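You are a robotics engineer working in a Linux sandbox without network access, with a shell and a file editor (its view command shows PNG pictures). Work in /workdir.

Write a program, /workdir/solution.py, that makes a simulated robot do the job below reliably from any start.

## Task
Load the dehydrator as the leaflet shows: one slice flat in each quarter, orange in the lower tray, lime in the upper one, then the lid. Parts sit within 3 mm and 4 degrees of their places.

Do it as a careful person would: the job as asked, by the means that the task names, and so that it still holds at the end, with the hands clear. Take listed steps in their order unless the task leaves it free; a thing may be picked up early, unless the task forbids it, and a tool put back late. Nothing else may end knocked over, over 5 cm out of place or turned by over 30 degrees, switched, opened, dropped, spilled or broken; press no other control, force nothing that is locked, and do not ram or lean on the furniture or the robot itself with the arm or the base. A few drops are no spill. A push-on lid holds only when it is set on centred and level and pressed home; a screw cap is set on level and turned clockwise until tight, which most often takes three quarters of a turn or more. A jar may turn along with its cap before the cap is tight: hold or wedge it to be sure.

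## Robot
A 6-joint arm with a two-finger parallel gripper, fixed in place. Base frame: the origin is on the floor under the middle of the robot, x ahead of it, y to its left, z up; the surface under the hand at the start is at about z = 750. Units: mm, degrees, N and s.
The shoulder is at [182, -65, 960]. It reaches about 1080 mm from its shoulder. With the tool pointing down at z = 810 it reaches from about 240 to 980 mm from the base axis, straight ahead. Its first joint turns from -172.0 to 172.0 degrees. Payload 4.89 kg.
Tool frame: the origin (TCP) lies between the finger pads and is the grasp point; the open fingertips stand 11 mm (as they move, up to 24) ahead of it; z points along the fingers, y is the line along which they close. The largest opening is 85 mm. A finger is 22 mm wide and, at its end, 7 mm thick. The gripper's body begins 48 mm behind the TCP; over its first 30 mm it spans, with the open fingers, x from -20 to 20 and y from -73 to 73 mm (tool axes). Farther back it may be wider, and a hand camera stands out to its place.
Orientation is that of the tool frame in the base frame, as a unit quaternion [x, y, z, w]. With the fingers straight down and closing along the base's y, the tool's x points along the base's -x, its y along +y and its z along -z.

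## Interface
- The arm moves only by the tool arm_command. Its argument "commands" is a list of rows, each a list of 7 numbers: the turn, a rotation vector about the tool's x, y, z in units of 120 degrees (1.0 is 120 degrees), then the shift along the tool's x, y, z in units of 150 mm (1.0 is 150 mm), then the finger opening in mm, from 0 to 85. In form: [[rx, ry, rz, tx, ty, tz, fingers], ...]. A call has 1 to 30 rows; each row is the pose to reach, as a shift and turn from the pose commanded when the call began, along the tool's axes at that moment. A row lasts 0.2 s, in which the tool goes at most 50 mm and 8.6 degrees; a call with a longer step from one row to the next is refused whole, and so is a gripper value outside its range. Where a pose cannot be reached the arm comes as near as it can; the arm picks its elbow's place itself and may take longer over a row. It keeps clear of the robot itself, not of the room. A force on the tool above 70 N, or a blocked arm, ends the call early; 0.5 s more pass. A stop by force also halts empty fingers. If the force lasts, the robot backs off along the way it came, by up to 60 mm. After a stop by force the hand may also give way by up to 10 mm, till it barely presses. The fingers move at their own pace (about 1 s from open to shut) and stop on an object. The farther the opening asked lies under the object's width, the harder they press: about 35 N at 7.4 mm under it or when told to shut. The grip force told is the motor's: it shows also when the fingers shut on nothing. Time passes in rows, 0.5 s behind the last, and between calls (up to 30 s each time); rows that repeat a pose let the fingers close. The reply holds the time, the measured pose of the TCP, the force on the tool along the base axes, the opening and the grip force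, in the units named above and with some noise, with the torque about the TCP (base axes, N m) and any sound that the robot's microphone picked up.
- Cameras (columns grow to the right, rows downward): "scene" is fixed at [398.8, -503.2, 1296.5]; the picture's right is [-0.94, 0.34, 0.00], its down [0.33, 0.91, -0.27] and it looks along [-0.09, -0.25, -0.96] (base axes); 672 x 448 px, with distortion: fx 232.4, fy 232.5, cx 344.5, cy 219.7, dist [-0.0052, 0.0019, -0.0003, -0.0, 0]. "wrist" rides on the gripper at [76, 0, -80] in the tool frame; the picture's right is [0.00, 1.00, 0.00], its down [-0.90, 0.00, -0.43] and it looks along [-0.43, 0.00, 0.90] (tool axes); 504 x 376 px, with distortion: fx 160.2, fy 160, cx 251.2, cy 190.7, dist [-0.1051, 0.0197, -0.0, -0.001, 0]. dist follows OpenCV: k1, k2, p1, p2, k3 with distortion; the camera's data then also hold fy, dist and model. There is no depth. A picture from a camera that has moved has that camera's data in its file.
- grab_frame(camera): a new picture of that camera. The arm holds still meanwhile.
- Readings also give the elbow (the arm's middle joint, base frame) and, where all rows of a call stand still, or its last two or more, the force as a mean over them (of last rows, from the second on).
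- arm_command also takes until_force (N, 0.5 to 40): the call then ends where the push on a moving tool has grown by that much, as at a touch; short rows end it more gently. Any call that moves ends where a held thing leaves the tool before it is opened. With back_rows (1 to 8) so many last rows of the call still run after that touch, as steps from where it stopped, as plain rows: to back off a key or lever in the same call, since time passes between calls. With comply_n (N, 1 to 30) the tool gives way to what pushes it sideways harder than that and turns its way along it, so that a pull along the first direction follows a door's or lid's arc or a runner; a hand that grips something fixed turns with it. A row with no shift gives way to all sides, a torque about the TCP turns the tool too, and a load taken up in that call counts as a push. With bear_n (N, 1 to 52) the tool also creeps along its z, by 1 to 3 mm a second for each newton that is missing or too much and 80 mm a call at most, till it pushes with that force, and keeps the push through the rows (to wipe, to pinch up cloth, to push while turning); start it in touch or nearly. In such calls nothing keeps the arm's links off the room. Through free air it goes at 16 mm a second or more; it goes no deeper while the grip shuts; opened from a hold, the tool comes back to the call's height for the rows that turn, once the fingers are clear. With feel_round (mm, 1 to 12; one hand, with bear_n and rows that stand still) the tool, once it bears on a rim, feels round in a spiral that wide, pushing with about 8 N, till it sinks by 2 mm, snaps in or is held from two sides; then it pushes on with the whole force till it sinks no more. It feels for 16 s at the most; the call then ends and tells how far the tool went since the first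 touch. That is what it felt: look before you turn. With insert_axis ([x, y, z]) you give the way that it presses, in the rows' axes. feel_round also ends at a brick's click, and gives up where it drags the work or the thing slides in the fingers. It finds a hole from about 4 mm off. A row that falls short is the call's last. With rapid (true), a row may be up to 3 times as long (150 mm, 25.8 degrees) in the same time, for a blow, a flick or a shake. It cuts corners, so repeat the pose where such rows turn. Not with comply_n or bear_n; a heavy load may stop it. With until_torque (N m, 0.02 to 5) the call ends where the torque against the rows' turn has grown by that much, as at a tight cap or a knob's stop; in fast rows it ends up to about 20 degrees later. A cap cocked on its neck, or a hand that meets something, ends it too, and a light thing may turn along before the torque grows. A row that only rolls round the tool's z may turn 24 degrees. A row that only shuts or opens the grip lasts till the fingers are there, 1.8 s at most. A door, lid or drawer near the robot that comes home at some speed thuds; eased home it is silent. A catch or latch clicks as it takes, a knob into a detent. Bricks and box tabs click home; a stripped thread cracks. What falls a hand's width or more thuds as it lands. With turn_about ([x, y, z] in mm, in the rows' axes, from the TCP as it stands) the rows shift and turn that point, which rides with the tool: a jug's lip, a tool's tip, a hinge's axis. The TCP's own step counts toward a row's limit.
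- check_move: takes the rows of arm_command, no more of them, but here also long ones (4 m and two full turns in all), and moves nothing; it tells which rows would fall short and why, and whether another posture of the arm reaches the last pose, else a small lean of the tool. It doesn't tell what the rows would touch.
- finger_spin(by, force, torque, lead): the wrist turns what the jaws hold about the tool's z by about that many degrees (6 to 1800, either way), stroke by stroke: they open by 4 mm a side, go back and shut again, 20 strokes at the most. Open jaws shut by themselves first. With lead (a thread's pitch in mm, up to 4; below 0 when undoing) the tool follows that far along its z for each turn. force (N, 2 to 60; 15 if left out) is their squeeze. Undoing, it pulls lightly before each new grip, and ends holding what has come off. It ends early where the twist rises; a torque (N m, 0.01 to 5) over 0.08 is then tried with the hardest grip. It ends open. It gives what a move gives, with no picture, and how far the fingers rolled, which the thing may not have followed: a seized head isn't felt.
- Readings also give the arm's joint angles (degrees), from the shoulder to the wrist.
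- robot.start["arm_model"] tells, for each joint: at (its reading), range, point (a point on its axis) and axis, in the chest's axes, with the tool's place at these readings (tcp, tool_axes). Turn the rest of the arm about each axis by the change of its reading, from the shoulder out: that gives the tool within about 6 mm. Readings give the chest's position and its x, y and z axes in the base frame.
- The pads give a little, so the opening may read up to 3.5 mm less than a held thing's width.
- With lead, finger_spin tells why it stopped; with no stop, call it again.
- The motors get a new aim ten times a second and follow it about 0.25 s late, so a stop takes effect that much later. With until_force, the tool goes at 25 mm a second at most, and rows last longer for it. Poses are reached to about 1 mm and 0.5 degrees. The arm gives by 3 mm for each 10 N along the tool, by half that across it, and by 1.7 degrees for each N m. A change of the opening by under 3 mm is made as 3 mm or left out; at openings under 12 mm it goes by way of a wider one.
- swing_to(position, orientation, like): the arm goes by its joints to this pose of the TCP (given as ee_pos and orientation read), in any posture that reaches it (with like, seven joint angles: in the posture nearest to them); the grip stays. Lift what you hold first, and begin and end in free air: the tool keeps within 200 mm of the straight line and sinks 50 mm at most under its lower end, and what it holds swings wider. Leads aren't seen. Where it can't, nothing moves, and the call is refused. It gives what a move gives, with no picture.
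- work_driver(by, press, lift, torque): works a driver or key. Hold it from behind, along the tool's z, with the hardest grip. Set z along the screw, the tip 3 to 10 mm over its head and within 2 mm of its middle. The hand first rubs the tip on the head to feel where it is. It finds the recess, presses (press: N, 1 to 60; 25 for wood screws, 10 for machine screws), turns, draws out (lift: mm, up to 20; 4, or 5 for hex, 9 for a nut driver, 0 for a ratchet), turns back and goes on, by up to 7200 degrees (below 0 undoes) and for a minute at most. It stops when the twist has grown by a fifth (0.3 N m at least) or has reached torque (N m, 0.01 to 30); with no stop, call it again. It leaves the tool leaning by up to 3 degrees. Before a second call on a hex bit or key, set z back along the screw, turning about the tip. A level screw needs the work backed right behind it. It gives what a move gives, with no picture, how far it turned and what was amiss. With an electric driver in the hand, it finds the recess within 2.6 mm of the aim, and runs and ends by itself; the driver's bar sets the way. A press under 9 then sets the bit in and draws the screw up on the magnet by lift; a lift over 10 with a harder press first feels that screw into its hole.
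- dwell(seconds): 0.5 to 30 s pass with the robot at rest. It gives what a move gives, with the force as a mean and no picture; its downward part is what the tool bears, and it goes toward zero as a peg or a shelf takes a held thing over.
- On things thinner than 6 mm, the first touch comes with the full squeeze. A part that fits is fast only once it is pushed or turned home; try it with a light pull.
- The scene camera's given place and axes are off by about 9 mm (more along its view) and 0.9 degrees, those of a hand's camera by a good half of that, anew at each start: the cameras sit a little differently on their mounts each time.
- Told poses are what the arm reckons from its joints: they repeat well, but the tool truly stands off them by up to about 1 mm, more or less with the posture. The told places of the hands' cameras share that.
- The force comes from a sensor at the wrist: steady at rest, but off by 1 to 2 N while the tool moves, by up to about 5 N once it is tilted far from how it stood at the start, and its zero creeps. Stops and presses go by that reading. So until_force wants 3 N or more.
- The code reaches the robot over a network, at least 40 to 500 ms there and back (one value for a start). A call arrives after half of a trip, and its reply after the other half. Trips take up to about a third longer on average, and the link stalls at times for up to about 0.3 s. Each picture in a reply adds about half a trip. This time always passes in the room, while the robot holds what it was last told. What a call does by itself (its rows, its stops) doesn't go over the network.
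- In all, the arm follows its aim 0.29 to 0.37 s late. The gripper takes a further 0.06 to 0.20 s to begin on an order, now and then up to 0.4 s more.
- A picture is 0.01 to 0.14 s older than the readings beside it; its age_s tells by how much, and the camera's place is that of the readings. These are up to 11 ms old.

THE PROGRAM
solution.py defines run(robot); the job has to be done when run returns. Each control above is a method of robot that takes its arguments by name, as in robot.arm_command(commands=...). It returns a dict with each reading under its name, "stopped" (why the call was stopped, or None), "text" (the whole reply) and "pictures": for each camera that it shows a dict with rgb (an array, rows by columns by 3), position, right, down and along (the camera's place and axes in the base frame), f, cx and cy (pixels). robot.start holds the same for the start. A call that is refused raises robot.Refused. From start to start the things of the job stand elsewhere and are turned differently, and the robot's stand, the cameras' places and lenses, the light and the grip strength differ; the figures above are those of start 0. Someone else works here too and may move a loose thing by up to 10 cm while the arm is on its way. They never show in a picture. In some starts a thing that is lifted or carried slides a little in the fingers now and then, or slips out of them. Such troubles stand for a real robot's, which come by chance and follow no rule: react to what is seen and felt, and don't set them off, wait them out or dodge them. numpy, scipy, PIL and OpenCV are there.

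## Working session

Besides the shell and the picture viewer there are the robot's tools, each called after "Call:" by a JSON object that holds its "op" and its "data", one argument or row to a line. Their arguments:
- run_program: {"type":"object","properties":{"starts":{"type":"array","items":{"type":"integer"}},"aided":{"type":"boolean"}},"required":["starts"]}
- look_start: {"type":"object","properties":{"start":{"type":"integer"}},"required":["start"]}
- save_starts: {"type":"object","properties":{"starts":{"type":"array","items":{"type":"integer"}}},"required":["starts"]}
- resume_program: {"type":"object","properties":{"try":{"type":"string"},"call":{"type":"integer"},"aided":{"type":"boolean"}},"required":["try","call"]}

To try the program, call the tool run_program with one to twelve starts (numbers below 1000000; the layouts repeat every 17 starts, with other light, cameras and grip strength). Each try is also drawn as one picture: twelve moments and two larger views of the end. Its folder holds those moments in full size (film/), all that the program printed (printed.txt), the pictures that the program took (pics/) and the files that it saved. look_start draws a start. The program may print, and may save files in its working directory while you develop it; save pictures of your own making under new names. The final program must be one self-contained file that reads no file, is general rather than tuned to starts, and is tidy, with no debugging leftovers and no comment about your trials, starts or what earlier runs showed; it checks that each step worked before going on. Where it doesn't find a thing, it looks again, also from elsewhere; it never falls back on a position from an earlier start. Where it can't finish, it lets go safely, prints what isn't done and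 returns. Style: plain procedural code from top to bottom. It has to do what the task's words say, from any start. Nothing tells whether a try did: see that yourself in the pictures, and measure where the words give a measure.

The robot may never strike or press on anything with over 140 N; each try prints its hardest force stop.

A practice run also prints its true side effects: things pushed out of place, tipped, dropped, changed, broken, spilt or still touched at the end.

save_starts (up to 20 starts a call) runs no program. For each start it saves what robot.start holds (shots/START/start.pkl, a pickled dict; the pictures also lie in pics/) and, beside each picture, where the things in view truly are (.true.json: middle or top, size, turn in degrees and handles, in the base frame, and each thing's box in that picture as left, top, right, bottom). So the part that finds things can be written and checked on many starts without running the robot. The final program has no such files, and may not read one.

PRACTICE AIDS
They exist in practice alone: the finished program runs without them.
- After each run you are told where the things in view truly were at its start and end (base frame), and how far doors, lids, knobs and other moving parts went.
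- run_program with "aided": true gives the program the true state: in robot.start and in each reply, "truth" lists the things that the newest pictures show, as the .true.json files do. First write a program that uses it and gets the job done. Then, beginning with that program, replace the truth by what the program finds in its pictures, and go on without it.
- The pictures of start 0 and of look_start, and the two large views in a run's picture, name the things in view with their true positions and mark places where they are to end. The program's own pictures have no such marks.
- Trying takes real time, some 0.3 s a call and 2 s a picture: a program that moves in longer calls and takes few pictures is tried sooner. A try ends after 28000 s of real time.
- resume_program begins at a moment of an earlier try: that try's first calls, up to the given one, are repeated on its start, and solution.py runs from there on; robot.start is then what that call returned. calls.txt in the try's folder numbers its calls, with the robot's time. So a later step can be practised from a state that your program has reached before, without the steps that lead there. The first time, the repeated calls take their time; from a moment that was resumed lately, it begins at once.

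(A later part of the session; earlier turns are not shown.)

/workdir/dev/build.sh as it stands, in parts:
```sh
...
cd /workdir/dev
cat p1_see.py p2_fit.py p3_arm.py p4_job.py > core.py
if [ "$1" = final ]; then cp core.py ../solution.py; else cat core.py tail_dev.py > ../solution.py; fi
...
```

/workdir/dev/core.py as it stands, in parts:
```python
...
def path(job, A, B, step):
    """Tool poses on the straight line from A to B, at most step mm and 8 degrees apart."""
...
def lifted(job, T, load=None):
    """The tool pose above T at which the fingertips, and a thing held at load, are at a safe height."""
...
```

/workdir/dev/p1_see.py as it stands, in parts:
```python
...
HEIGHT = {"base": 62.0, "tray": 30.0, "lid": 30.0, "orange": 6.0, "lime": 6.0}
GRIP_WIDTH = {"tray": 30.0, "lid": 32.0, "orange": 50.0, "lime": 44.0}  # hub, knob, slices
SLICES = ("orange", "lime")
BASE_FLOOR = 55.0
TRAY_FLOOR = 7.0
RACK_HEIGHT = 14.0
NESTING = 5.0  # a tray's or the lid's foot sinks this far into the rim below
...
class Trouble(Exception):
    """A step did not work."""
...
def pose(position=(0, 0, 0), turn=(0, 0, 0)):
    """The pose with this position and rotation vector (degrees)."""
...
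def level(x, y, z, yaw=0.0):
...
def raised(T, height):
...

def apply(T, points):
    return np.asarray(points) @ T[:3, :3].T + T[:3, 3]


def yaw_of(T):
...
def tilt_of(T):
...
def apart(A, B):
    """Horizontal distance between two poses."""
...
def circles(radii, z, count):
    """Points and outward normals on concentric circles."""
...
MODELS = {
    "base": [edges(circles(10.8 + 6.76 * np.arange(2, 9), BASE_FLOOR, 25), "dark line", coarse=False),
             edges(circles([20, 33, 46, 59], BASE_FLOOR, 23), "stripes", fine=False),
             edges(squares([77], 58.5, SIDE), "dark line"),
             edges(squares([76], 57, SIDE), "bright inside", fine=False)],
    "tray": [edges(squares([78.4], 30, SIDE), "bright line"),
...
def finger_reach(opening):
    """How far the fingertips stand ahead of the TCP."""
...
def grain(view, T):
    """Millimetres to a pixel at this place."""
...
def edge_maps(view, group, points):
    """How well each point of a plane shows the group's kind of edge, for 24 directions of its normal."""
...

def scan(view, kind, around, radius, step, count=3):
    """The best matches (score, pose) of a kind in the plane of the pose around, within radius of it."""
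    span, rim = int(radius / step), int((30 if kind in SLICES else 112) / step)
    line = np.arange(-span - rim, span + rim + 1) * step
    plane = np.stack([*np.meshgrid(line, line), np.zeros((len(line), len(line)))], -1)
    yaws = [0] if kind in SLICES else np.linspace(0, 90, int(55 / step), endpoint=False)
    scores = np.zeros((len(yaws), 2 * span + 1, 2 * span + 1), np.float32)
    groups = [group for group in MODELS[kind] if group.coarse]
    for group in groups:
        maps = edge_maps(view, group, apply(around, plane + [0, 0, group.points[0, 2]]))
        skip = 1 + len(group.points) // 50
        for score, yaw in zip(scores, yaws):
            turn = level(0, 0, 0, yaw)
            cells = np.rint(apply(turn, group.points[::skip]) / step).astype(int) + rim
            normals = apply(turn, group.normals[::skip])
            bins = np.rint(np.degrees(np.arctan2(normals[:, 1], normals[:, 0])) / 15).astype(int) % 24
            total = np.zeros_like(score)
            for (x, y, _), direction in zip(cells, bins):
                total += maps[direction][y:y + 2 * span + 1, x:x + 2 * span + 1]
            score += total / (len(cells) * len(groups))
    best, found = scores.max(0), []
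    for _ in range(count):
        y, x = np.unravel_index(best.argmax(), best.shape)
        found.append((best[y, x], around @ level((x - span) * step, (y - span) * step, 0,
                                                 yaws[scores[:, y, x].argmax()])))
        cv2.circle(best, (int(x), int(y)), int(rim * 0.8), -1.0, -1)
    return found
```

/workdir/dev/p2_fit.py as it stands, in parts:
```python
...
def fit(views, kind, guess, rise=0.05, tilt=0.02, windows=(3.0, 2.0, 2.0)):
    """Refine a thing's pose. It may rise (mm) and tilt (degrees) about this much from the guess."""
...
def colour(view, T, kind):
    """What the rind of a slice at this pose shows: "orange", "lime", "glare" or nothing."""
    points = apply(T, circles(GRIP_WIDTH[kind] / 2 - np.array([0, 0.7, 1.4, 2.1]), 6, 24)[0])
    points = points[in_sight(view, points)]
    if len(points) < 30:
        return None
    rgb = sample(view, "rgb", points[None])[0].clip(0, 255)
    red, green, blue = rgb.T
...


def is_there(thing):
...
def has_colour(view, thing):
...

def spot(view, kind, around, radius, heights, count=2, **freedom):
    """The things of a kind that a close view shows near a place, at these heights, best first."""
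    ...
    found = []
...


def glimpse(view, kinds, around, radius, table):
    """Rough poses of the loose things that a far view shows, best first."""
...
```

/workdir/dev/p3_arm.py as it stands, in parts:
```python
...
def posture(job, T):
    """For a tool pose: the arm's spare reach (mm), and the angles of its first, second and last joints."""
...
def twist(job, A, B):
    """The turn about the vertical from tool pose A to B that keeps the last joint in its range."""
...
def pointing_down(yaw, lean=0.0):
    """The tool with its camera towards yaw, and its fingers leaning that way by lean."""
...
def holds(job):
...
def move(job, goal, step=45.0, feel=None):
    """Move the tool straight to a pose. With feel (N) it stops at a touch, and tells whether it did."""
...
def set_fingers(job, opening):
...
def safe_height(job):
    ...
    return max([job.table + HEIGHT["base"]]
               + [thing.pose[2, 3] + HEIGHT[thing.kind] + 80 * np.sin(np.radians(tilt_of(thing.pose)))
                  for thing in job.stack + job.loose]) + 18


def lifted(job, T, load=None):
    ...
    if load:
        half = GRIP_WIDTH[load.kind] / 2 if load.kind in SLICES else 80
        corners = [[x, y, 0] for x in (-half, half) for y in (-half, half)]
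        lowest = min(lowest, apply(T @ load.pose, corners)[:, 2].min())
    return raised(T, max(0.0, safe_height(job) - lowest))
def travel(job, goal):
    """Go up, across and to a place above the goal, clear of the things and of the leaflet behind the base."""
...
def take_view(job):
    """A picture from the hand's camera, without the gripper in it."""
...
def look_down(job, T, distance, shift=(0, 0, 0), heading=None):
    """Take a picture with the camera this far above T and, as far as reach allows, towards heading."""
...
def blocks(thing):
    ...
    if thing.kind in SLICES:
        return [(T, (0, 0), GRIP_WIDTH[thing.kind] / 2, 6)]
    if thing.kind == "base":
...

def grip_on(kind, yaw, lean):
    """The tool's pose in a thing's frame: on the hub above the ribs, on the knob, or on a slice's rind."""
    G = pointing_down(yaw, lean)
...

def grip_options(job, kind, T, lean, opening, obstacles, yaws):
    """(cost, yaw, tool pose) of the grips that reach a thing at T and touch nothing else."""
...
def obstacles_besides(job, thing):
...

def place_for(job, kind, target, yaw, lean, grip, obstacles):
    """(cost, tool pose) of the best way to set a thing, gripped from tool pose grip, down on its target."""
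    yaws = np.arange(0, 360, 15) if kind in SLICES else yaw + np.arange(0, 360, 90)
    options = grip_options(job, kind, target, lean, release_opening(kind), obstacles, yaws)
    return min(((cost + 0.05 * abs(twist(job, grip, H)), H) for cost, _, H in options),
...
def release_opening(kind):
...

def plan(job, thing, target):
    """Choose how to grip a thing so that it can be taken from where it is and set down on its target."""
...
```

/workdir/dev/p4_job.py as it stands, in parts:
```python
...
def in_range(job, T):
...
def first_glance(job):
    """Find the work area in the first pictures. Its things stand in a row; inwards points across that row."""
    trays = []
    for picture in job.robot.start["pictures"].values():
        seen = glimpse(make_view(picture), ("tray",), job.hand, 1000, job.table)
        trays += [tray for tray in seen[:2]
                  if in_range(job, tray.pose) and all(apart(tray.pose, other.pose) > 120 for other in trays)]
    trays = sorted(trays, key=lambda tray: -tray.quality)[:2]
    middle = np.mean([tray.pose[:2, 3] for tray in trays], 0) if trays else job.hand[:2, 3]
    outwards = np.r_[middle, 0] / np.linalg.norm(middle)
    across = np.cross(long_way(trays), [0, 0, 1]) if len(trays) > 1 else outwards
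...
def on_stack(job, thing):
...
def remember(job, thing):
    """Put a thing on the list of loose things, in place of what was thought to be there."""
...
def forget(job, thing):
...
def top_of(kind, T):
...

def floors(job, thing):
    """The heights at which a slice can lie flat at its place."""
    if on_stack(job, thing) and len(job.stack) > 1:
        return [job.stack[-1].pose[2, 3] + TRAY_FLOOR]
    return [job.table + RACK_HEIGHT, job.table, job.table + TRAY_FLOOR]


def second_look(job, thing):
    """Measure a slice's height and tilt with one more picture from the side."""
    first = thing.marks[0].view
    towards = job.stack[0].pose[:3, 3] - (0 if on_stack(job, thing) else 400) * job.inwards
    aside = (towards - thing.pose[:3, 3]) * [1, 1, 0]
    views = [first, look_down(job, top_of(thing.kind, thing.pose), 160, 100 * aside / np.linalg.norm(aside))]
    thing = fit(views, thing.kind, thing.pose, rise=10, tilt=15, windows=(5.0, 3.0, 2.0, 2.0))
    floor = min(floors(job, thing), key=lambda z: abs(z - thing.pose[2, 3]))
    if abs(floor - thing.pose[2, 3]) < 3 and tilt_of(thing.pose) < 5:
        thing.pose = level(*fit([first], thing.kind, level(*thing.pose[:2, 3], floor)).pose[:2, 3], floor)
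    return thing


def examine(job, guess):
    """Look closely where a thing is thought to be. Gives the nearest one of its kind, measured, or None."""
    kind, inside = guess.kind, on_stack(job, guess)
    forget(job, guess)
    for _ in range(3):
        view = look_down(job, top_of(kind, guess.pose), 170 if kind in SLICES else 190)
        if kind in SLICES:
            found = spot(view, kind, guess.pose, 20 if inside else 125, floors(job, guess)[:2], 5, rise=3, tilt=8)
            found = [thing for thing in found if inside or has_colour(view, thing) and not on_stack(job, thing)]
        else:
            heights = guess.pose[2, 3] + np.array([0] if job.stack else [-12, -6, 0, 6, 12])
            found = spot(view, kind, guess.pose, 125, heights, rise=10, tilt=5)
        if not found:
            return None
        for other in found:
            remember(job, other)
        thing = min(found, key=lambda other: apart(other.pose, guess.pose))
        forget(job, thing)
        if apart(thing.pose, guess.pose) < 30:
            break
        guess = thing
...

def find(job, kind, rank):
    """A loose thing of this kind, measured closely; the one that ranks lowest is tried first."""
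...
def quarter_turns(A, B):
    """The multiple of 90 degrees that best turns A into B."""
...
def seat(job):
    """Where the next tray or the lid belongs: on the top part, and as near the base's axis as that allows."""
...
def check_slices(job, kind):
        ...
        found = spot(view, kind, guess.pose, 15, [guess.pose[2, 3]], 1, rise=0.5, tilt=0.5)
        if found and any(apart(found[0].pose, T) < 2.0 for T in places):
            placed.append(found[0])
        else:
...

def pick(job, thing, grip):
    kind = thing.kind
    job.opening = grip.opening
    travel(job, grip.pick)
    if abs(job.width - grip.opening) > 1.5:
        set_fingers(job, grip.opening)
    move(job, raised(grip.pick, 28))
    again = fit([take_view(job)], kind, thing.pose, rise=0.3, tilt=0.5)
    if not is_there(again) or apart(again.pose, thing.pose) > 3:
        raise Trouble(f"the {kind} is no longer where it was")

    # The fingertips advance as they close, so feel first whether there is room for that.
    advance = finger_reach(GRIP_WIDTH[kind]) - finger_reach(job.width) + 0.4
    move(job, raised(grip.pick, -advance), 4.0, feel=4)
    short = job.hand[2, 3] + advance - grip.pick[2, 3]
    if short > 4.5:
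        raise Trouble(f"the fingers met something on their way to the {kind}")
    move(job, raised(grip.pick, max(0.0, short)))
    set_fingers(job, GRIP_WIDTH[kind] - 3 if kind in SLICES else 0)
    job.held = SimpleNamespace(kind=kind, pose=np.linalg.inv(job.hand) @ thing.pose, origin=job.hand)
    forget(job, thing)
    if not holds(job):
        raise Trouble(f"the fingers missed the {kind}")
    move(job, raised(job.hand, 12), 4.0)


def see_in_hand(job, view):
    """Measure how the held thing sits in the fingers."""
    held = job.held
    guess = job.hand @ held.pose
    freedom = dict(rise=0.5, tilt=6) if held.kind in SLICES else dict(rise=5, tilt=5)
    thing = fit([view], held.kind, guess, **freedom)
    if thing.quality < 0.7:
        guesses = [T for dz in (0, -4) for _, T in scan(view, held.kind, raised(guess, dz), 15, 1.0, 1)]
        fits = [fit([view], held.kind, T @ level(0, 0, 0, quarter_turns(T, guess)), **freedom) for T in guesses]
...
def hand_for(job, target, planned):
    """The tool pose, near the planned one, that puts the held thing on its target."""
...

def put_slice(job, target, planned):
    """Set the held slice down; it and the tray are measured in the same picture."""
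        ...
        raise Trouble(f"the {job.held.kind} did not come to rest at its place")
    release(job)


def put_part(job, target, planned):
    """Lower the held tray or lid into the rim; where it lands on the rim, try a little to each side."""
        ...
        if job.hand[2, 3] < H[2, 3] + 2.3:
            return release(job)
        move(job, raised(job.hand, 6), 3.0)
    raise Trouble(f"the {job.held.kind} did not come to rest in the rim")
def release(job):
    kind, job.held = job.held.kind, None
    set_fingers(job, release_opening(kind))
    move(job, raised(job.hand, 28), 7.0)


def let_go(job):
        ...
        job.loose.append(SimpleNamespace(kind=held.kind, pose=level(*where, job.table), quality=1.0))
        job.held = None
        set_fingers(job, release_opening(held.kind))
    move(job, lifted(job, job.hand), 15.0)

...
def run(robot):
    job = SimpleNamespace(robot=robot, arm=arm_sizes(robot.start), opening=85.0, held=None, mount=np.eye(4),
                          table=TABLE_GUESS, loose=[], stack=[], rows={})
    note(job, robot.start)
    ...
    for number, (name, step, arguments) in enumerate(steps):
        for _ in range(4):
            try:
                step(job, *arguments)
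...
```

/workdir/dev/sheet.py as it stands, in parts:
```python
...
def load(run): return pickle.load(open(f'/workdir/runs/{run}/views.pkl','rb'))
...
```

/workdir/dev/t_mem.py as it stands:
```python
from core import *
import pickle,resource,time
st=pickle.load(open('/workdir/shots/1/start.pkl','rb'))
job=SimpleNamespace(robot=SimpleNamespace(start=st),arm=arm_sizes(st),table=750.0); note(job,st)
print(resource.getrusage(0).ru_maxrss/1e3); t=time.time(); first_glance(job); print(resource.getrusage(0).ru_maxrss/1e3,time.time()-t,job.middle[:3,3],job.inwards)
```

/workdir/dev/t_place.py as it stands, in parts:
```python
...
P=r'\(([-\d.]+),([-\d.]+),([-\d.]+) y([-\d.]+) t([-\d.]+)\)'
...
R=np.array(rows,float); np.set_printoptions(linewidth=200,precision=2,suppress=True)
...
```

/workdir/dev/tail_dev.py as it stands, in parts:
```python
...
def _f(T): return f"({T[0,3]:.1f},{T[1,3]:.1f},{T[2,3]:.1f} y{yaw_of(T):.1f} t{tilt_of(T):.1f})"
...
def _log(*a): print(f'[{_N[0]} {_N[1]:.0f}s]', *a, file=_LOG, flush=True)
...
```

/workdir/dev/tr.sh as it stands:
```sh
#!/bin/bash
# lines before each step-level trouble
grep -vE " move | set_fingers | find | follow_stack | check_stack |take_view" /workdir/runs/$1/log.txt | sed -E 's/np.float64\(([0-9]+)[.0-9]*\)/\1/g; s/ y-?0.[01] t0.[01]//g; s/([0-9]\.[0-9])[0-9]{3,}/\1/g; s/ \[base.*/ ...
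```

```bash
cd /workdir/dev && cp -r . ../dev_bak_014 2>/dev/null; python3 - <<'EOF'
def sub(s,old,new):
    assert s.count(old)==1,(s.count(old),old)
    return s.replace(old,new)
def between(s,a,b,new):
    i=s.index(a); j=s.index(b,i) if b else len(s)
    return s[:i]+new+s[j:]

s=open('p1_see.py').read()
s=sub(s,'SLICES = ("orange", "lime")\n','HALF_SIZE = {"base": 84.0, "tray": 80.0, "lid": 80.0, "orange": 25.0, "lime": 22.0}\nSLICES = ("orange", "lime")\n')
s=sub(s,'def apply(T, points):','''def tilted(tilt):
    """Poses that are tilted this much, to all sides."""
    angles = np.linspace(0, 2 * np.pi, 1 + tilt // 2, endpoint=False)
    return [pose(turn=(tilt * np.cos(angle), tilt * np.sin(angle), 0)) for angle in angles]


def apply(T, points):''')
s=between(s,'def scan(',None,'''def scan(view, kind, around, radius, step, count=3, tilt=0):
    """The best matches (score, pose) of a kind within radius of the pose around, tilted this much against it."""
    span, rim = int(radius / step), int((30 if kind in SLICES else 112) / step)
    size = 2 * span + 1
    line = np.arange(-span - rim, span + rim + 1) * step
    plane = np.stack([*np.meshgrid(line, line), np.zeros((len(line), len(line)))], -1)
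    yaws = [0] if kind in SLICES else np.linspace(0, 90, int(55 / step), endpoint=False)
    turns = [T @ level(0, 0, 0, yaw) for T in tilted(tilt) for yaw in yaws]
    scores = np.zeros((len(turns), size, size), np.float32)
    groups = [group for group in MODELS[kind] if group.coarse]
    for group in groups:
        z, skip, maps = group.points[0, 2], 1 + len(group.points) // 50, {}
        for score, turn in zip(scores, turns):
            cells = np.rint((apply(turn, group.points[::skip]) - [0, 0, z]) / [step, step, 2 * step]).astype(int)
            normals = apply(turn, group.normals[::skip])
            bins = np.rint(np.degrees(np.arctan2(normals[:, 1], normals[:, 0])) / 15).astype(int) % 24
            total = np.zeros_like(score)
            for (x, y, layer), direction in zip(cells + [rim, rim, 0], bins):
                if layer not in maps:
                    maps[layer] = edge_maps(view, group, apply(around, plane + [0, 0, z + 2 * step * layer]))
                total += maps[layer][direction][y:y + size, x:x + size]
            score += total / (len(cells) * len(groups))
    best, found = scores.max(0), []
    for _ in range(count):
        y, x = np.unravel_index(best.argmax(), best.shape)
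        place = level((x - span) * step, (y - span) * step, 0)
        found.append((best[y, x], around @ place @ turns[scores[:, y, x].argmax()]))
        cv2.circle(best, (int(x), int(y)), int(rim * 0.8), -1.0, -1)
    return found
''')
open('p1_see.py','w').write(s)

s=open('p2_fit.py').read()
s=sub(s,'circles(GRIP_WIDTH[kind] / 2 -','circles(HALF_SIZE[kind] -')
s=between(s,'def spot(','def glimpse','''def propped(kind, floor, tilt):
    """The height of a thing that is tilted this much, with its low side on a floor."""
    return floor + HALF_SIZE[kind] * np.sin(np.radians(tilt))


def spot(view, kind, around, radius, floors, count=2, tilts=(0,), **freedom):
    """The things of a kind that a close view shows near a place, on floors of these heights, best first."""
    step = float(np.clip(grain(view, around), 1.25, 2.0)) if len(tilts) == 1 else 2.0
    matches = [match for z in floors for tilt in tilts
               for match in scan(view, kind, level(*around[:2, 3], propped(kind, z, tilt)), radius, step, count, tilt)]
    fits = [fit([view], kind, T, **freedom) for score, T in matches if score > 0.2]
    found = []
    for thing in sorted(filter(is_there, fits), key=lambda thing: -thing.quality):
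        if all(apart(thing.pose, other.pose) > 20 for other in found):
            found.append(thing)
    return found


''')
open('p2_fit.py','w').write(s)

s=open('p3_arm.py').read()
s=sub(s,'''        half = GRIP_WIDTH[load.kind] / 2 if load.kind in SLICES else 80
        corners = [[x, y, 0] for x in (-half, half) for y in (-half, half)]
''','''        corners = HALF_SIZE[load.kind] * np.array([[x, y, 0] for x in (-1, 1) for y in (-1, 1)])
''')
s=sub(s,'''               + [thing.pose[2, 3] + HEIGHT[thing.kind] + 80 * np.sin(np.radians(tilt_of(thing.pose)))
''','''               + [propped(thing.kind, thing.pose[2, 3], 1.4 * tilt_of(thing.pose)) + HEIGHT[thing.kind]
''')
s=sub(s,'[(T, (0, 0), GRIP_WIDTH[thing.kind] / 2, 6)]','[(T, (0, 0), HALF_SIZE[thing.kind], 6)]')
s=between(s,'def grip_on(','def grip_options','''def grip_on(kind, yaw, lean, slide):
    """The tool's pose in a thing's frame: on the hub above the ribs, on the knob, or on a slice's rind."""
    G = pointing_down(yaw, lean)
    corner = {"tray": 13.5, "lid": 11.0}.get(kind, -2.0)  # height of the fingertips' lowest corner
    off_centre = np.clip(0.3 * lean + slide, -6, 6)
    tip = corner + (11 - off_centre * np.sign(lean)) * np.sin(np.radians(abs(lean)))
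    G[:3, 3] = [0, 0, tip] - G[:3, :3] @ [-off_centre, 0, finger_reach(GRIP_WIDTH[kind])]
    return G


''')
s=sub(s,'def grip_options(job, kind, T, lean, opening, obstacles, yaws):','def grip_options(job, kind, T, style, opening, obstacles, yaws):')
s=sub(s,'grip_on(kind, yaw, lean)\n        H','grip_on(kind, yaw, *style)\n        H')
s=sub(s,'def place_for(job, kind, target, yaw, lean, grip, obstacles):','def place_for(job, kind, target, yaw, style, grip, obstacles):')
s=sub(s,'grip_options(job, kind, target, lean, release','grip_options(job, kind, target, style, release')
s=between(s,'def plan(',None,'''def awkwardness(job, kind, H):
    """What speaks against gripping a thing from tool pose H."""
    closing = H[:3, 1]
    cost = 0.03 * abs(twist(job, job.hand, H)) + 0.04 * abs(posture(job, H).roll - 100) + 60 * abs(closing[2])
    if kind in job.rows:  # across the rack the fingers pass beside its rails
        cost += min(8.0, 20 * abs(closing @ job.rows[kind]))
    return cost + 30 * sum(apart(H, T) < 4 and abs(closing @ T[:3, 1]) > 0.95 for T in job.failed)


def plan(job, thing, target):
    """Choose how to grip a thing so that it can be taken from where it is and set down on its target."""
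    kind = thing.kind
    obstacles = obstacles_besides(job, thing)
    leans = (0, 6, 12, 18, 24, 30, -8, -16, -24) + (() if kind in SLICES else (36, 42, -32))
    slides = (0, -5, 5) if kind in SLICES and on_stack(job, thing) else (0,)
    best = None
    for style in ((lean, slide) for lean in leans for slide in slides):
        for spare in (12, 6) if kind in SLICES else (18,):
            toll = max(style[0], -1.5 * style[0]) + abs(style[1]) + (10 if spare == 6 else 0)
            if best and best.cost < toll:
                continue
            opening = GRIP_WIDTH[kind] + spare
            picks = [(cost + toll + awkwardness(job, kind, H), yaw, H) for cost, yaw, H
                     in grip_options(job, kind, thing.pose, style, opening, obstacles, range(0, 360, 5))]
            for cost, yaw, H in sorted(picks, key=lambda option: option[0])[:3 if kind in SLICES else 20]:
                place = place_for(job, kind, target, yaw, style, H, obstacles)
                if place and (not best or cost + place[0] < best.cost):
                    best = SimpleNamespace(cost=cost + place[0], pick=H, place=place[1], opening=opening)
    if not best:
        job.failed.append(thing.pose)
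        raise Trouble(f"the fingers cannot get at the {kind}")
    return best
''')
open('p3_arm.py','w').write(s)

s=open('p4_job.py').read()
s=between(s,'    trays = []\n','    trays = sorted','''    trays = []
    for view in map(make_view, job.robot.start["pictures"].values()):
        for x, y in ((x, y) for x in (-680, 0, 680) for y in (-680, 0, 680)):
            seen = glimpse(view, ("tray",), pose((x, y, 0)) @ job.hand, 345, job.table)
            trays += [tray for tray in seen if in_range(job, tray.pose)]
    trays.sort(key=lambda tray: -tray.quality)
    trays = trays[:1] + [tray for tray in trays if apart(tray.pose, trays[0].pose) > 120][:1]
''')
s=sub(s,'    trays = sorted(trays, key=lambda tray: -tray.quality)[:2]\n','')
s=between(s,'def floors(','def find(','''def floors(job, thing):
    """The heights at which a thing can lie flat at its place."""
    if thing.kind not in SLICES:
        rim = [seat(job)[2, 3], seat(job)[2, 3] + NESTING] if on_stack(job, thing) else []
        return rim + [job.table]
    if on_stack(job, thing) and len(job.stack) > 1:
        return [job.stack[-1].pose[2, 3] + TRAY_FLOOR]
    return [job.table + RACK_HEIGHT, job.table, job.table + TRAY_FLOOR]


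def second_look(job, thing):
    """Measure a slice's height and tilt with one more picture from the side."""
    kind, first, (x, y) = thing.kind, thing.marks[0].view, thing.pose[:2, 3]
    towards = job.stack[0].pose[:3, 3] - (0 if on_stack(job, thing) else 400) * job.inwards
    aside = (towards - thing.pose[:3, 3]) * [1, 1, 0]
    views = [first, look_down(job, top_of(kind, thing.pose), 160, 100 * aside / np.linalg.norm(aside))]
    guesses = [thing.pose] + [level(x, y, propped(kind, z, tilt)) @ T
                              for tilt in (0, 14, 30) for z in floors(job, thing) for T in tilted(tilt)]
    fits = []
    for guess in guesses:
        fits.append(fit(views, kind, guess, rise=10, tilt=15, windows=(5.0, 3.0, 2.0, 2.0)))
        if fits[-1].quality > 0.8:
            break
    thing = max(fits, key=lambda other: other.quality)
    floor = min(floors(job, thing), key=lambda z: abs(z - thing.pose[2, 3]))
    if abs(floor - thing.pose[2, 3]) < 3 and tilt_of(thing.pose) < 5:
        thing.pose = level(*fit([first], kind, level(*thing.pose[:2, 3], floor)).pose[:2, 3], floor)
    return thing


def things_near(job, view, guess):
    """The loose things of a guess's kind that a view of its place shows, flat or else askew."""
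    kind, inside = guess.kind, on_stack(job, guess)
    if kind in SLICES:
        radius, count, heights, rise = 20 if inside else 125, 5, floors(job, guess)[:2], 3
    else:
        radius, count, heights, rise = 125, 2, floors(job, guess)[:1], 10
    searches = [(heights, (0,)), (floors(job, guess), (0, 10, 21, 33))]
    if not job.stack:
        searches = [(job.table + np.array([-12, -6, 0, 6, 12]), (0,))]
    for heights, tilts in searches:
        found = spot(view, kind, guess.pose, radius, heights, count, tilts, rise=rise, tilt=8)
        found = [thing for thing in found
                 if all(np.linalg.norm(thing.pose[:3, 3] - part.pose[:3, 3]) > 12 for part in job.stack[1:])
                 or kind in SLICES]
        if kind in SLICES and not inside:
            found = [thing for thing in found if has_colour(view, thing) and not on_stack(job, thing)]
        if any(apart(thing.pose, guess.pose) < HALF_SIZE[kind] * 1.5 for thing in found):
            break
    return found


def examine(job, guess):
    """Look closely where a thing is thought to be. Gives the nearest one of its kind, measured, or None."""
    kind = guess.kind
    forget(job, guess)
    for _ in range(3):
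        distance = 170 if kind in SLICES else 190
        facing = guess.pose[:3, 2] * [1, 1, 0] * (0 if kind in SLICES else distance)
        found = things_near(job, look_down(job, top_of(kind, guess.pose), distance, facing), guess)
        if not found:
            return None
        for other in found:
            remember(job, other)
        thing = min(found, key=lambda other: apart(other.pose, guess.pose))
        forget(job, thing)
        if apart(thing.pose, guess.pose) < 30 and (kind in SLICES or tilt_of(thing.pose) < tilt_of(guess.pose) + 8):
            break
        guess = thing
    if kind in SLICES:
        thing = second_look(job, thing)
    elif tilt_of(thing.pose) < 1:
        thing.pose = level(*thing.pose[:3, 3], yaw_of(thing.pose))
    if not is_there(thing):
        return None
    remember(job, thing)
    return thing


''')
s=sub(s,'''        if found and any(apart(found[0].pose, T) < 2.0 for T in places):
''','''        tolerance = 2.6 if any(apart(guess.pose, T) < 15 for T in job.failed) else 1.9
        if found and any(apart(found[0].pose, T) < tolerance for T in places):
''')
s=between(s,'def pick(','def see_in_hand','''def pick(job, thing, grip):
    kind, up = thing.kind, thing.pose[:3, 2]
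    job.opening = grip.opening
    travel(job, pose(28 * up) @ grip.pick)
    if abs(job.width - grip.opening) > 1.5:
        set_fingers(job, grip.opening)
    move(job, pose(28 * up) @ grip.pick)
    again = fit([take_view(job)], kind, thing.pose, rise=0.3, tilt=0.5)
    if not is_there(again) or apart(again.pose, thing.pose) > 3:
        raise Trouble(f"the {kind} is no longer where it was")

    # The fingertips advance as they close, so feel first whether there is room for that.
    advance = finger_reach(GRIP_WIDTH[kind]) - finger_reach(job.width) + 0.4
    move(job, pose(-advance * up) @ grip.pick, 4.0, feel=4)
    short = (job.hand[:3, 3] - grip.pick[:3, 3]) @ up + advance
    if short > 4.5:
        job.failed.append(grip.pick)
        raise Trouble(f"the fingers met something on their way to the {kind}")
    move(job, pose(max(0.0, short) * up) @ grip.pick)
    forget(job, thing)
    grasp(job, thing, job.hand)
    move(job, raised(job.hand, 12), 4.0)


def grasp(job, thing, origin):
    kind = thing.kind
    set_fingers(job, GRIP_WIDTH[kind] - 3 if kind in SLICES else 0)
    job.held = SimpleNamespace(kind=kind, pose=np.linalg.inv(job.hand) @ thing.pose, origin=origin)
    if not holds(job):
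        job.failed.append(job.hand)
        raise Trouble(f"the fingers missed the {kind}")


''')
s=between(s,'def put_slice(','def put_part','''def view_over_tray(job):
    """A picture whose camera is placed by the top tray in it, so that slices are measured against that tray."""
    view, top = take_view(job), job.stack[-1].pose
    trays = [fit([view], "tray", top, rise=1.5)]
    if trays[0].quality < 0.7:
        trays += spot(view, "tray", top, 110, [top[2, 3]], 1, rise=1.5)
    tray = max(trays, key=lambda thing: thing.quality)
    if is_there(tray):
        if apart(tray.pose, top) > 4:
            raise Trouble("the dehydrator is no longer where it was")
        seen = tray.pose @ level(0, 0, 0, quarter_turns(tray.pose, top))
        view.camera = top @ np.linalg.inv(seen) @ view.camera
    return view


def put_slice(job, target, planned):
    """Set the held slice down, and shift it if it is seen to lie off its place."""
    held = job.held
    travel(job, hand_for(job, target, planned))
    see_in_hand(job, view_over_tray(job))
    H = hand_for(job, target, planned)
    move(job, raised(H, 30), 10.0)
    for last in (False, False, True):
        if not move(job, raised(H, -4), 3.0, feel=4) or job.hand[2, 3] > H[2, 3] + 5:
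            raise Trouble(f"the {held.kind} did not come to rest at its place")
        release(job)
        thing = fit([view_over_tray(job)], held.kind, target, windows=(4.0, 2.0, 2.0))
        if last or not is_there(thing) or apart(thing.pose, target) < 1.2:
            break
        grasp(job, thing, held.origin)
        H = raised(hand_for(job, target, job.hand), -1)
        move(job, raised(job.hand, 4), 4.0)
        move(job, raised(H, 5), 4.0)
    move(job, raised(job.hand, 28), 7.0)


''')
s=sub(s,'''            return release(job)
''','''            release(job)
            move(job, raised(job.hand, 28), 7.0)
            return
''')
s=sub(s,'''    set_fingers(job, release_opening(kind))
    move(job, raised(job.hand, 28), 7.0)
''','''    set_fingers(job, release_opening(kind))
''')
s=sub(s,'''        job.held = None
        set_fingers(job, release_opening(held.kind))
''','''        release(job)
''')
s=sub(s,'rows={})','rows={}, failed=[])')
s=sub(s,'for _ in range(4):\n            try:','for _ in range(8):\n            try:')
open('p4_job.py','w').write(s)
EOF
./build.sh; python3 t_mem.py; cat t_plan.py | head -40
```

```text
1163 core.py
81.784
152.0 6.826645851135254 [ 430.9 -700.7  750. ] [-0.02335811 -0.99972716  0.        ]
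from core import *
import core, pickle, json, time
d=pickle.load(open('../shots/0/start.pkl','rb'))
def things(s):
    out={}
    for ss in (s,s+17):
      for c in ('scene','wrist'):
        t=json.load(open(f'../shots/{ss}/pics/000_{c}.true.json'))
        t=t if isinstance(t,list) else t.get('things',t)
        for x in t:
            k=[w for w in ('base','tray','lid','orange','lime') if w in x['name']]
            if k and 'yaw' in x: out[(k[0],*[round(v/10) for v in x['centre'][:2]])]=SimpleNamespace(kind=k[0],pose=level(*x['centre'][:2],x['centre'][2]-HEIGHT[k[0]]/2,x['yaw']))
      if len(out)>=12: break
    return list(out.values())
def fake_move(job,goal,step=45,feel=None):
    job.least=min([job.least]+[leeway(job,T) for T in path(job,job.hand,goal,step)]); job.hand=goal; job.n+=1
core.move=fake_move; core.take_view=lambda job:None; core.set_fingers=lambda job,o:None
f=lambda H:f'y{yaw_of(H):.0f} t{tilt_of(H):.0f}'
for s in range(17):
    T=things(s); base=[t for t in T if t.kind=='base'][0]
    job=SimpleNamespace(arm=arm_sizes(d),held=None,table=750,loose=[t for t in T if t is not base],stack=[base],placed=[],rows={},middle=base.pose,inwards=np.array([0,-1.,0]),hand=level(400,-600,1000)@pointing_down(90),width=85)
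    out=[]
    for t in sorted([t for t in T if t.kind in('tray','lid')],key=lambda t:-t.pose[0,3]):
        job.least=99; job.n=0; t0=time.time()
        try:
            look_down(job,top_of(t.kind,t.pose),190); lk=f(job.hand)
            g=plan(job,t,seat(job)); travel(job,g.pick); job.hand=g.pick
            job.held=SimpleNamespace(kind=t.kind,pose=np.linalg.inv(g.pick)@t.pose); forget(job,t); travel(job,g.place); job.held=None
            t.pose=seat(job); job.stack.append(t); look_down(job,top_of(t.kind,t.pose),190)
            out.append(f'{t.kind} look {lk} pick {f(g.pick)} place {f(g.place)} lee {job.least:.0f} n{job.n}')
        except Trouble as e: out.append(f'{t.kind} {e}')
    print(s,' | '.join(out))
```

```bash
cd /workdir/dev && sed -i 's/placed=\[\],rows={}/failed=[],rows={}/' t_plan.py && python3 t_plan.py | cut -c1-210 | grep -vE "lee [0-9]" ; cat > tail_drop.py <<'EOF'


# ======== dev only: let things fall on purpose, to practise the recovery
_pick0, _plan0, _D = pick, plan, {'n': 0}
def plan(job, thing, target):
    _D['target'] = target
    return _plan0(job, thing, target)
def pick(job, thing, grip):
    _pick0(job, thing, grip)
    rng = _D.setdefault('rng', np.random.default_rng(int(abs(job.mount[0, 3]) * 1e4) + DROP_SEED))
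    if _D['n'] >= DROP_MAX or rng.random() > DROP_P[thing.kind]: return
    _D['n'] += 1
    H = lifted(job, job.hand, job.held)
    if rng.random() < DROP_NEAR:
        off = np.r_[rng.uniform(-16, 16, 2), -rng.uniform(0, 40)]
    else:
        off = (_D['target'][:3, 3] - thing.pose[:3, 3]) * [1, 1, 0] * rng.uniform(0.1, 1.0)
    move(job, H, 25.0); move(job, pose(off) @ H, 25.0)
    _log('DROP', thing.kind, _f(job.hand @ job.held.pose))
    keep = job.opening; set_fingers(job, GRIP_WIDTH[thing.kind] + 8); set_fingers(job, keep)
    raise Trouble(f"the {thing.kind} was dropped on purpose")
EOF
cat > build.sh <<'EOF'
#!/bin/bash
cd /workdir/dev
cat p1_see.py p2_fit.py p3_arm.py p4_job.py > core.py
if [ "$1" = final ]; then cp core.py ../solution.py
elif [ "$1" = drop ]; then (cat core.py tail_dev.py; echo "$2"; cat tail_drop.py) > ../solution.py
else cat core.py tail_dev.py > ../solution.py; fi
python3 -m py_compile ../solution.py && wc -l core.py
EOF
./build.sh
```

```text
1163 core.py
```

Call:
{"op": "run_program", "data": {
  "starts": [18,21,24,29,30,31],
  "aided": true
}}

```text
start 18: the program ran to its end; ended at 400 s after 270 calls; force stops 0; side effects: none; picture: runs/015_start18/film.png
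truly, at the start (base frame, mm): dehydrator base middle [415.0, -719.0, 781.0], turned 174.0 degrees; drying tray middle [640.0, -704.0, 765.0], turned -171.0 degrees; orange slice middle [686.0, -535.0, 767.0], turned 176.0 degrees; orange slice middle [622.0, -531.0, 767.0], turned -144.0 degrees; orange slice middle [557.0, -527.0, 767.0], turned -104.0 degrees; orange slice middle [492.0, -523.0, 767.0], turned -64.0 degrees; drying tray middle [209.0, -694.0, 765.0], turned -180.0 degrees; lime slice middle [382.0, -568.0, 767.0], turned 177.0 degrees; lime slice middle [317.0, -565.0, 767.0], turned -143.0 degrees; lime slice middle [252.0, -562.0, 767.0], turned -103.0 degrees; lime slice middle [187.0, -558.0, 767.0], turned -63.0 degrees; dehydrator lid middle [4.0, -657.0, 765.0], turned 111.0 degrees
truly, at the end (base frame, mm): dehydrator base middle [415.0, -719.0, 781.0], turned 174.0 degrees; drying tray middle [414.0, -720.0, 822.0], turned 174.0 degrees; drying tray middle [414.0, -720.0, 847.0], turned 174.0 degrees; dehydrator lid middle [414.0, -720.0, 872.0], turned 83.0 degrees; draining rack middle [285.0, -563.0, 757.0], turned 177.0 degrees; leaflet middle [370.0, -934.0, 883.0], turned 178.0 degrees; draining rack middle [589.0, -529.0, 757.0], turned 176.0 degrees
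The dehydrator is loaded.

start 21: the program ran to its end; ended at 390 s after 265 calls; force stops 0; side effects: none; picture: runs/015_start21/film.png
truly, at the start (base frame, mm): dehydrator base middle [407.0, -724.0, 781.0], turned -179.0 degrees; drying tray middle [609.0, -744.0, 765.0], turned 178.0 degrees; orange slice middle [718.0, -572.0, 767.0], turned -180.0 degrees; orange slice middle [653.0, -572.0, 767.0], turned -140.0 degrees; orange slice middle [588.0, -572.0, 767.0], turned -100.0 degrees; orange slice middle [523.0, -572.0, 767.0], turned -60.0 degrees; drying tray middle [186.0, -724.0, 765.0], turned -175.0 degrees; lime slice middle [418.0, -585.0, 767.0], turned 169.0 degrees; lime slice middle [355.0, -572.0, 767.0], turned -151.0 degrees; lime slice middle [291.0, -560.0, 767.0], turned -111.0 degrees; lime slice middle [227.0, -547.0, 767.0], turned -71.0 degrees; dehydrator lid middle [-13.0, -744.0, 765.0], turned 93.0 degrees; draining rack middle [323.0, -566.0, 757.0], turned 169.0 degrees
truly, at the end (base frame, mm): dehydrator base middle [407.0, -724.0, 781.0], turned -179.0 degrees; drying tray middle [406.0, -725.0, 822.0], turned -179.0 degrees; drying tray middle [407.0, -726.0, 847.0], turned -179.0 degrees; dehydrator lid middle [407.0, -725.0, 872.0], turned 91.0 degrees; draining rack middle [322.0, -566.0, 757.0], turned 169.0 degrees; leaflet middle [441.0, -941.0, 883.0], turned -179.0 degrees; draining rack middle [620.0, -572.0, 757.0], turned -180.0 degrees
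The dehydrator is loaded.

start 24: the program ran to its end; ended at 508 s after 314 calls; force stops 0; side effects: none; picture: runs/015_start24/film.png
truly, at the start (base frame, mm): dehydrator base middle [328.0, -768.0, 781.0], turned -175.0 degrees; drying tray middle [563.0, -767.0, 765.0], turned -179.0 degrees; orange slice middle [597.0, -591.0, 767.0], turned -175.0 degrees; orange slice middle [532.0, -597.0, 767.0], turned -135.0 degrees; orange slice middle [467.0, -602.0, 767.0], turned -95.0 degrees; orange slice middle [402.0, -608.0, 767.0], turned -55.0 degrees; drying tray middle [95.0, -777.0, 765.0], turned -171.0 degrees; lime slice middle [303.0, -622.0, 767.0], turned 168.0 degrees; lime slice middle [240.0, -608.0, 767.0], turned -152.0 degrees; lime slice middle [177.0, -594.0, 767.0], turned -112.0 degrees; lime slice middle [113.0, -580.0, 767.0], turned -72.0 degrees; dehydrator lid middle [-131.0, -715.0, 765.0], turned 61.0 degrees; draining rack middle [208.0, -601.0, 757.0], turned 168.0 degrees; draining rack middle [499.0, -600.0, 757.0], turned -175.0 degrees
truly, at the end (base frame, mm): dehydrator base middle [328.0, -768.0, 781.0], turned -175.0 degrees; dehydrator lid middle [328.0, -769.0, 872.0], turned 95.0 degrees; leaflet middle [243.0, -989.0, 883.0], turned -180.0 degrees; draining rack middle [208.0, -601.0, 757.0], turned 168.0 degrees; draining rack middle [499.0, -600.0, 757.0], turned -175.0 degrees
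At the lower tray: the tray did not come to rest in the rim.
The dehydrator is loaded.

start 29: the program ran to its end; ended at 425 s after 266 calls; force stops 0; side effects: none; picture: runs/015_start29/film.png
truly, at the start (base frame, mm): dehydrator base middle [423.0, -761.0, 781.0], turned -180.0 degrees; drying tray middle [613.0, -783.0, 765.0], turned 178.0 degrees; orange slice middle [680.0, -614.0, 767.0], turned 179.0 degrees; orange slice middle [615.0, -612.0, 767.0], turned -141.0 degrees; orange slice middle [550.0, -611.0, 767.0], turned -101.0 degrees; orange slice middle [485.0, -609.0, 767.0], turned -61.0 degrees; drying tray middle [194.0, -736.0, 765.0], turned 172.0 degrees; lime slice middle [387.0, -578.0, 767.0], turned 178.0 degrees; lime slice middle [322.0, -576.0, 767.0], turned -142.0 degrees; lime slice middle [257.0, -574.0, 767.0], turned -102.0 degrees; lime slice middle [192.0, -571.0, 767.0], turned -62.0 degrees; dehydrator lid middle [-23.0, -901.0, 765.0], turned 26.0 degrees
truly, at the end (base frame, mm): dehydrator base middle [423.0, -761.0, 781.0], turned -180.0 degrees; drying tray middle [422.0, -763.0, 822.0], turned -180.0 degrees; drying tray middle [422.0, -762.0, 847.0], turned -180.0 degrees; dehydrator lid middle [423.0, -762.0, 872.0], turned 0.0 degrees; draining rack middle [290.0, -575.0, 757.0], turned 178.0 degrees; draining rack middle [583.0, -614.0, 757.0], turned 178.0 degrees; leaflet middle [489.0, -992.0, 883.0], turned -178.0 degrees
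The dehydrator is loaded.

start 30: the program ran to its end; ended at 389 s after 268 calls; force stops 0; side effects: none; picture: runs/015_start30/film.png
truly, at the start (base frame, mm): dehydrator base middle [372.0, -683.0, 781.0], turned -176.0 degrees; drying tray middle [590.0, -673.0, 765.0], turned -180.0 degrees; orange slice middle [656.0, -483.0, 767.0], turned -164.0 degrees; orange slice middle [593.0, -501.0, 767.0], turned -124.0 degrees; orange slice middle [531.0, -519.0, 767.0], turned -84.0 degrees; orange slice middle [468.0, -537.0, 767.0], turned -44.0 degrees; drying tray middle [180.0, -637.0, 765.0], turned 177.0 degrees; lime slice middle [274.0, -506.0, 767.0], turned 172.0 degrees; lime slice middle [210.0, -497.0, 767.0], turned -148.0 degrees; lime slice middle [145.0, -488.0, 767.0], turned -108.0 degrees; lime slice middle [81.0, -479.0, 767.0], turned -68.0 degrees; dehydrator lid middle [-64.0, -763.0, 765.0], turned -38.0 degrees; draining rack middle [178.0, -493.0, 757.0], turned 172.0 degrees
truly, at the end (base frame, mm): dehydrator lid middle [372.0, -684.0, 872.0], turned 4.0 degrees; leaflet middle [370.0, -891.0, 883.0], turned 180.0 degrees; draining rack middle [178.0, -493.0, 757.0], turned 172.0 degrees; draining rack middle [562.0, -510.0, 757.0], turned -164.0 degrees
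The dehydrator is loaded.

start 31: the program ran to its end; ended at 416 s after 285 calls; force stops 0; side effects: none; picture: runs/015_start31/film.png
truly, at the start (base frame, mm): dehydrator base middle [432.0, -723.0, 781.0], turned -6.0 degrees; drying tray middle [712.0, -685.0, 765.0], turned -94.0 degrees; orange slice middle [659.0, -526.0, 767.0], turned -172.0 degrees; orange slice middle [595.0, -534.0, 767.0], turned -132.0 degrees; orange slice middle [531.0, -543.0, 767.0], turned -92.0 degrees; orange slice middle [466.0, -552.0, 767.0], turned -52.0 degrees; drying tray middle [229.0, -737.0, 765.0], turned -173.0 degrees; lime slice middle [374.0, -571.0, 767.0], turned 179.0 degrees; lime slice middle [309.0, -570.0, 767.0], turned -141.0 degrees; lime slice middle [244.0, -569.0, 767.0], turned -101.0 degrees; lime slice middle [179.0, -567.0, 767.0], turned -61.0 degrees; dehydrator lid middle [0.0, -633.0, 765.0], turned -54.0 degrees; draining rack middle [277.0, -569.0, 757.0], turned 179.0 degrees
truly, at the end (base frame, mm): dehydrator base middle [432.0, -723.0, 781.0], turned -6.0 degrees; dehydrator lid middle [432.0, -722.0, 872.0], turned -96.0 degrees; leaflet middle [420.0, -941.0, 883.0], turned 180.0 degrees; draining rack middle [277.0, -569.0, 757.0], turned 179.0 degrees; draining rack middle [563.0, -539.0, 757.0], turned -172.0 degrees
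The dehydrator is loaded.
```

```bash
cd /workdir/dev && cat > ev.py <<'EOF'
# last true places of the slices against the base's axis and against their tray (aided runs)
import re,glob,sys,numpy as np
from sheet import load
import os
for f in sorted(sum([glob.glob('/workdir/runs/%s_start*'%r) for r in sys.argv[1:]],[])):
    if not os.path.exists(f+'/views.pkl'): continue
    V=load(os.path.basename(f)); base=None; S={}; P={}
    for v in V:
        for t in v['truth'] or []:
            if 'yaw' not in t: continue
            c=np.array(t['centre'],float)
            if 'base' in t['name']: y=np.radians(t['yaw']); R=np.array([[np.cos(y),np.sin(y)],[-np.sin(y),np.cos(y)]]); base=c[:2]+R[1]*1.0; by=t['yaw']
            if base is None or np.hypot(*(c[:2]-base))>80 or (v['held'] and v['held'][0] in t['name'] and c[2] not in (817,842,822,847)): continue
            l=R@(c[:2]-base)
            if 'slice' in t['name'] and c[2]<845: S[(t['name'][0],*np.sign(l))]=(l,c[2],t.get('tilt'))
            elif ('tray' in t['name'] or 'lid' in t['name']) and c[2]<875: P[int(round((c[2]-822)/25))]=(l,c[2],(t['yaw']-by+45)%90-45)
    eb=[np.hypot(*(l-41*np.sign(l))) for l,z,_ in S.values()]
    et=[np.hypot(*(l-P.get(int(k[0]=='l'),[0*l])[0]-41*np.sign(l))) for k,(l,z,_) in S.items()]
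    print(os.path.basename(f),len(S),'slices vs base max %.1f vs tray max %.1f'%(max(eb+[0]),max(et+[0])),'z',sorted({int(z) for _,z,_ in S.values()}),'parts',[(round(float(np.hypot(*l)),1),int(z),int(y)) for k,(l,z,y) in sorted(P.items())])
EOF
python3 ev.py 013 014 015; python3 t_place.py 015 | head -12; ./tr.sh 015_start24 1 8 200; grep -c "" /dev/null; for s in 18 21 24 29 30 31; do echo $s $(grep -c "] pick" ../runs/015_start$s/log.txt) $(grep -cE "set_fingers \[(47|41).0" ../runs/015_start$s/log.txt); done
```

```text
013_start1 8 slices vs base max 1.7 vs tray max 2.0 z [817, 842] parts [(1.3, 822, 0), (1.0, 847, 0), (1.0, 872, 0)]
013_start11 8 slices vs base max 1.2 vs tray max 1.3 z [817, 842] parts [(0.1, 822, 0), (0.9, 847, 0), (1.4, 872, 0)]
013_start13 8 slices vs base max 2.7 vs tray max 1.6 z [817, 842] parts [(1.5, 822, 0), (1.5, 847, 0), (2.9, 872, 0)]
013_start14 8 slices vs base max 1.7 vs tray max 1.2 z [817, 842] parts [(1.0, 822, 0), (0.1, 847, 0), (0.1, 872, 0)]
013_start2 8 slices vs base max 1.5 vs tray max 1.6 z [817, 842] parts [(1.0, 822, 0), (1.0, 847, 0), (1.0, 872, 0)]
013_start4 8 slices vs base max 1.8 vs tray max 1.5 z [817, 842] parts [(0.0, 822, 0), (1.4, 847, 0), (1.4, 872, 0)]
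013_start5 8 slices vs base max 2.4 vs tray max 2.4 z [817, 842] parts [(0.0, 822, 0), (0.0, 847, 0), (1.0, 872, 0)]
013_start6 8 slices vs base max 1.7 vs tray max 1.7 z [817, 842] parts [(1.0, 822, 0), (1.4, 847, 0), (1.4, 872, 0)]
013_start9 8 slices vs base max 2.2 vs tray max 0.8 z [817, 842] parts [(1.0, 822, 0), (1.4, 847, 0), (1.4, 872, 0)]
014_start17 8 slices vs base max 2.8 vs tray max 1.8 z [817, 842] parts [(1.5, 822, 0), (1.1, 847, 0), (1.5, 872, 0)]
014_start19 8 slices vs base max 2.1 vs tray max 1.6 z [817, 842] parts [(1.0, 822, 0), (1.0, 847, 0), (1.0, 872, 0)]
014_start20 8 slices vs base max 1.6 vs tray max 1.6 z [817, 842] parts [(0.1, 822, 0), (0.1, 847, -1), (0.9, 872, -1)]
014_start21 2 slices vs base max 2.7 vs tray max 1.7 z [817] parts [(1.0, 822, 0)]
014_start22 8 slices vs base max 1.0 vs tray max 1.0 z [817, 842] parts [(0.0, 822, 0), (0.0, 847, -1), (0.0, 872, -1)]
014_start23 8 slices vs base max 0.8 vs tray max 0.8 z [817, 842] parts [(0.0, 822, 0), (0.0, 847, -1), (1.0, 872, 0)]
014_start25 8 slices vs base max 1.1 vs tray max 1.2 z [817, 842] parts [(0.1, 822, 0), (0.1, 847, 0), (1.1, 872, -1)]
014_start26 8 slices vs base max 2.6 vs tray max 1.7 z [817, 842] parts [(1.0, 822, 0), (1.4, 847, 1), (1.0, 872, 1)]
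014_start27 8 slices vs base max 1.8 vs tray max 1.7 z [817, 842] parts [(0.0, 822, 0), (0.0, 847, 0), (0.0, 872, 0)]
014_start28 8 slices vs base max 2.9 vs tray max 2.9 z [817, 842] parts [(1.4, 822, 1), (0.1, 847, 1), (0.1, 872, 1)]
015_start18 8 slices vs base max 1.8 vs tray max 1.5 z [817, 842] parts [(0.9, 822, 0), (0.9, 847, 0), (0.9, 872, -1)]
015_start21 8 slices vs base max 1.8 vs tray max 1.5 z [817, 842] parts [(1.0, 822, 0), (1.0, 847, 0), (0.0, 872, 0)]
015_start24 8 slices vs base max 1.7 vs tray max 1.3 z [817, 842] parts [(1.1, 822, 0), (1.1, 847, 0), (0.1, 872, 0)]
015_start29 8 slices vs base max 1.4 vs tray max 1.4 z [817, 842] parts [(1.4, 822, 0), (1.0, 847, 0), (0.0, 872, 0)]
015_start30 8 slices vs base max 1.3 vs tray max 1.3 z [817, 842] parts [(0.1, 822, 0), (0.1, 847, 0), (0.1, 872, 0)]
015_start31 8 slices vs base max 1.2 vs tray max 1.8 z [817, 842] parts [(0.1, 822, 0), (1.3, 847, 0), (0.1, 872, 0)]
48 cols: start lime ex ey armx army gap inx iny inz lean
[25.5   0.5  -0.28 -0.2  -0.1  -0.13  1.93  0.02 -0.14 20.16  0.12]
[4.86 0.5  0.49 0.47 0.35 0.32 0.78 0.92 0.84 1.2  0.86]
norm q [0.64 1.1  1.28 1.56]
[[30.    1.   -1.55  0.12 -0.29 -0.12  2.4   0.6  -0.8  20.1   0.  ]]
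[[-0.37  1.   -0.13  0.3  -0.07  0.12 -0.59  0.   -0.24  0.04]
 [-0.03 -0.13  1.   -0.05  0.37  0.   -0.32  0.49 -0.   -0.11]]
18 [-0.3  -0.4   1.85  0.21 -0.71]; 21 [-0.43 -0.26  1.53  0.39  0.2 ]; 24 [-0.4  -0.16  1.69 -0.07 -0.66]; 29 [-0.21 -0.21  2.06  0.25  0.46]; 30 [-0.25 -0.18  2.34 -0.21 -0.74]; 31 [-0.09  0.01  2.11 -0.44  0.62]; [40 81s] see_in_hand [view13] -> None tray(326.1,-769.2,815.2 y4.6 t0.7) in hand [-2.9 -0.9 38. ]
[44 87s] TRUTH [('tray', 328, -768, 831, -175, 1)]
[44 87s] see_in_hand [view14] -> None tray(328.6,-766.7,816.7 y4.9 t1.0) in hand [-2.6 -0.8 37.8]
[48 92s] TRUTH [('tray', 325, -771, 832, -175, 0)]
[48 92s] see_in_hand [view15] -> None tray(324.6,-770.8,817.9 y4.8 t0.4) in hand [-2.9 -0.8 38.3]
[52 97s] TRUTH [('tray', 328, -771, 831, -175, 0)]
[52 97s] see_in_hand [view16] -> None tray(327.5,-770.3,816.9 y4.8 t0.2) in hand [-3.1 -0.8 38.3]
[55 102s] put_part [(326.6,-769.0,806.8 y5.0 t0.0) (325.9,-769.1,844.9 y10.0 t6.0)] TROUBLE the tray did not come to rest in the rim
[55 102s] add_part [tray] TROUBLE the tray did not come to rest in the rim
0
18 11 9
21 11 8
24 12 10
29 11 8
30 11 8
31 11 10
```

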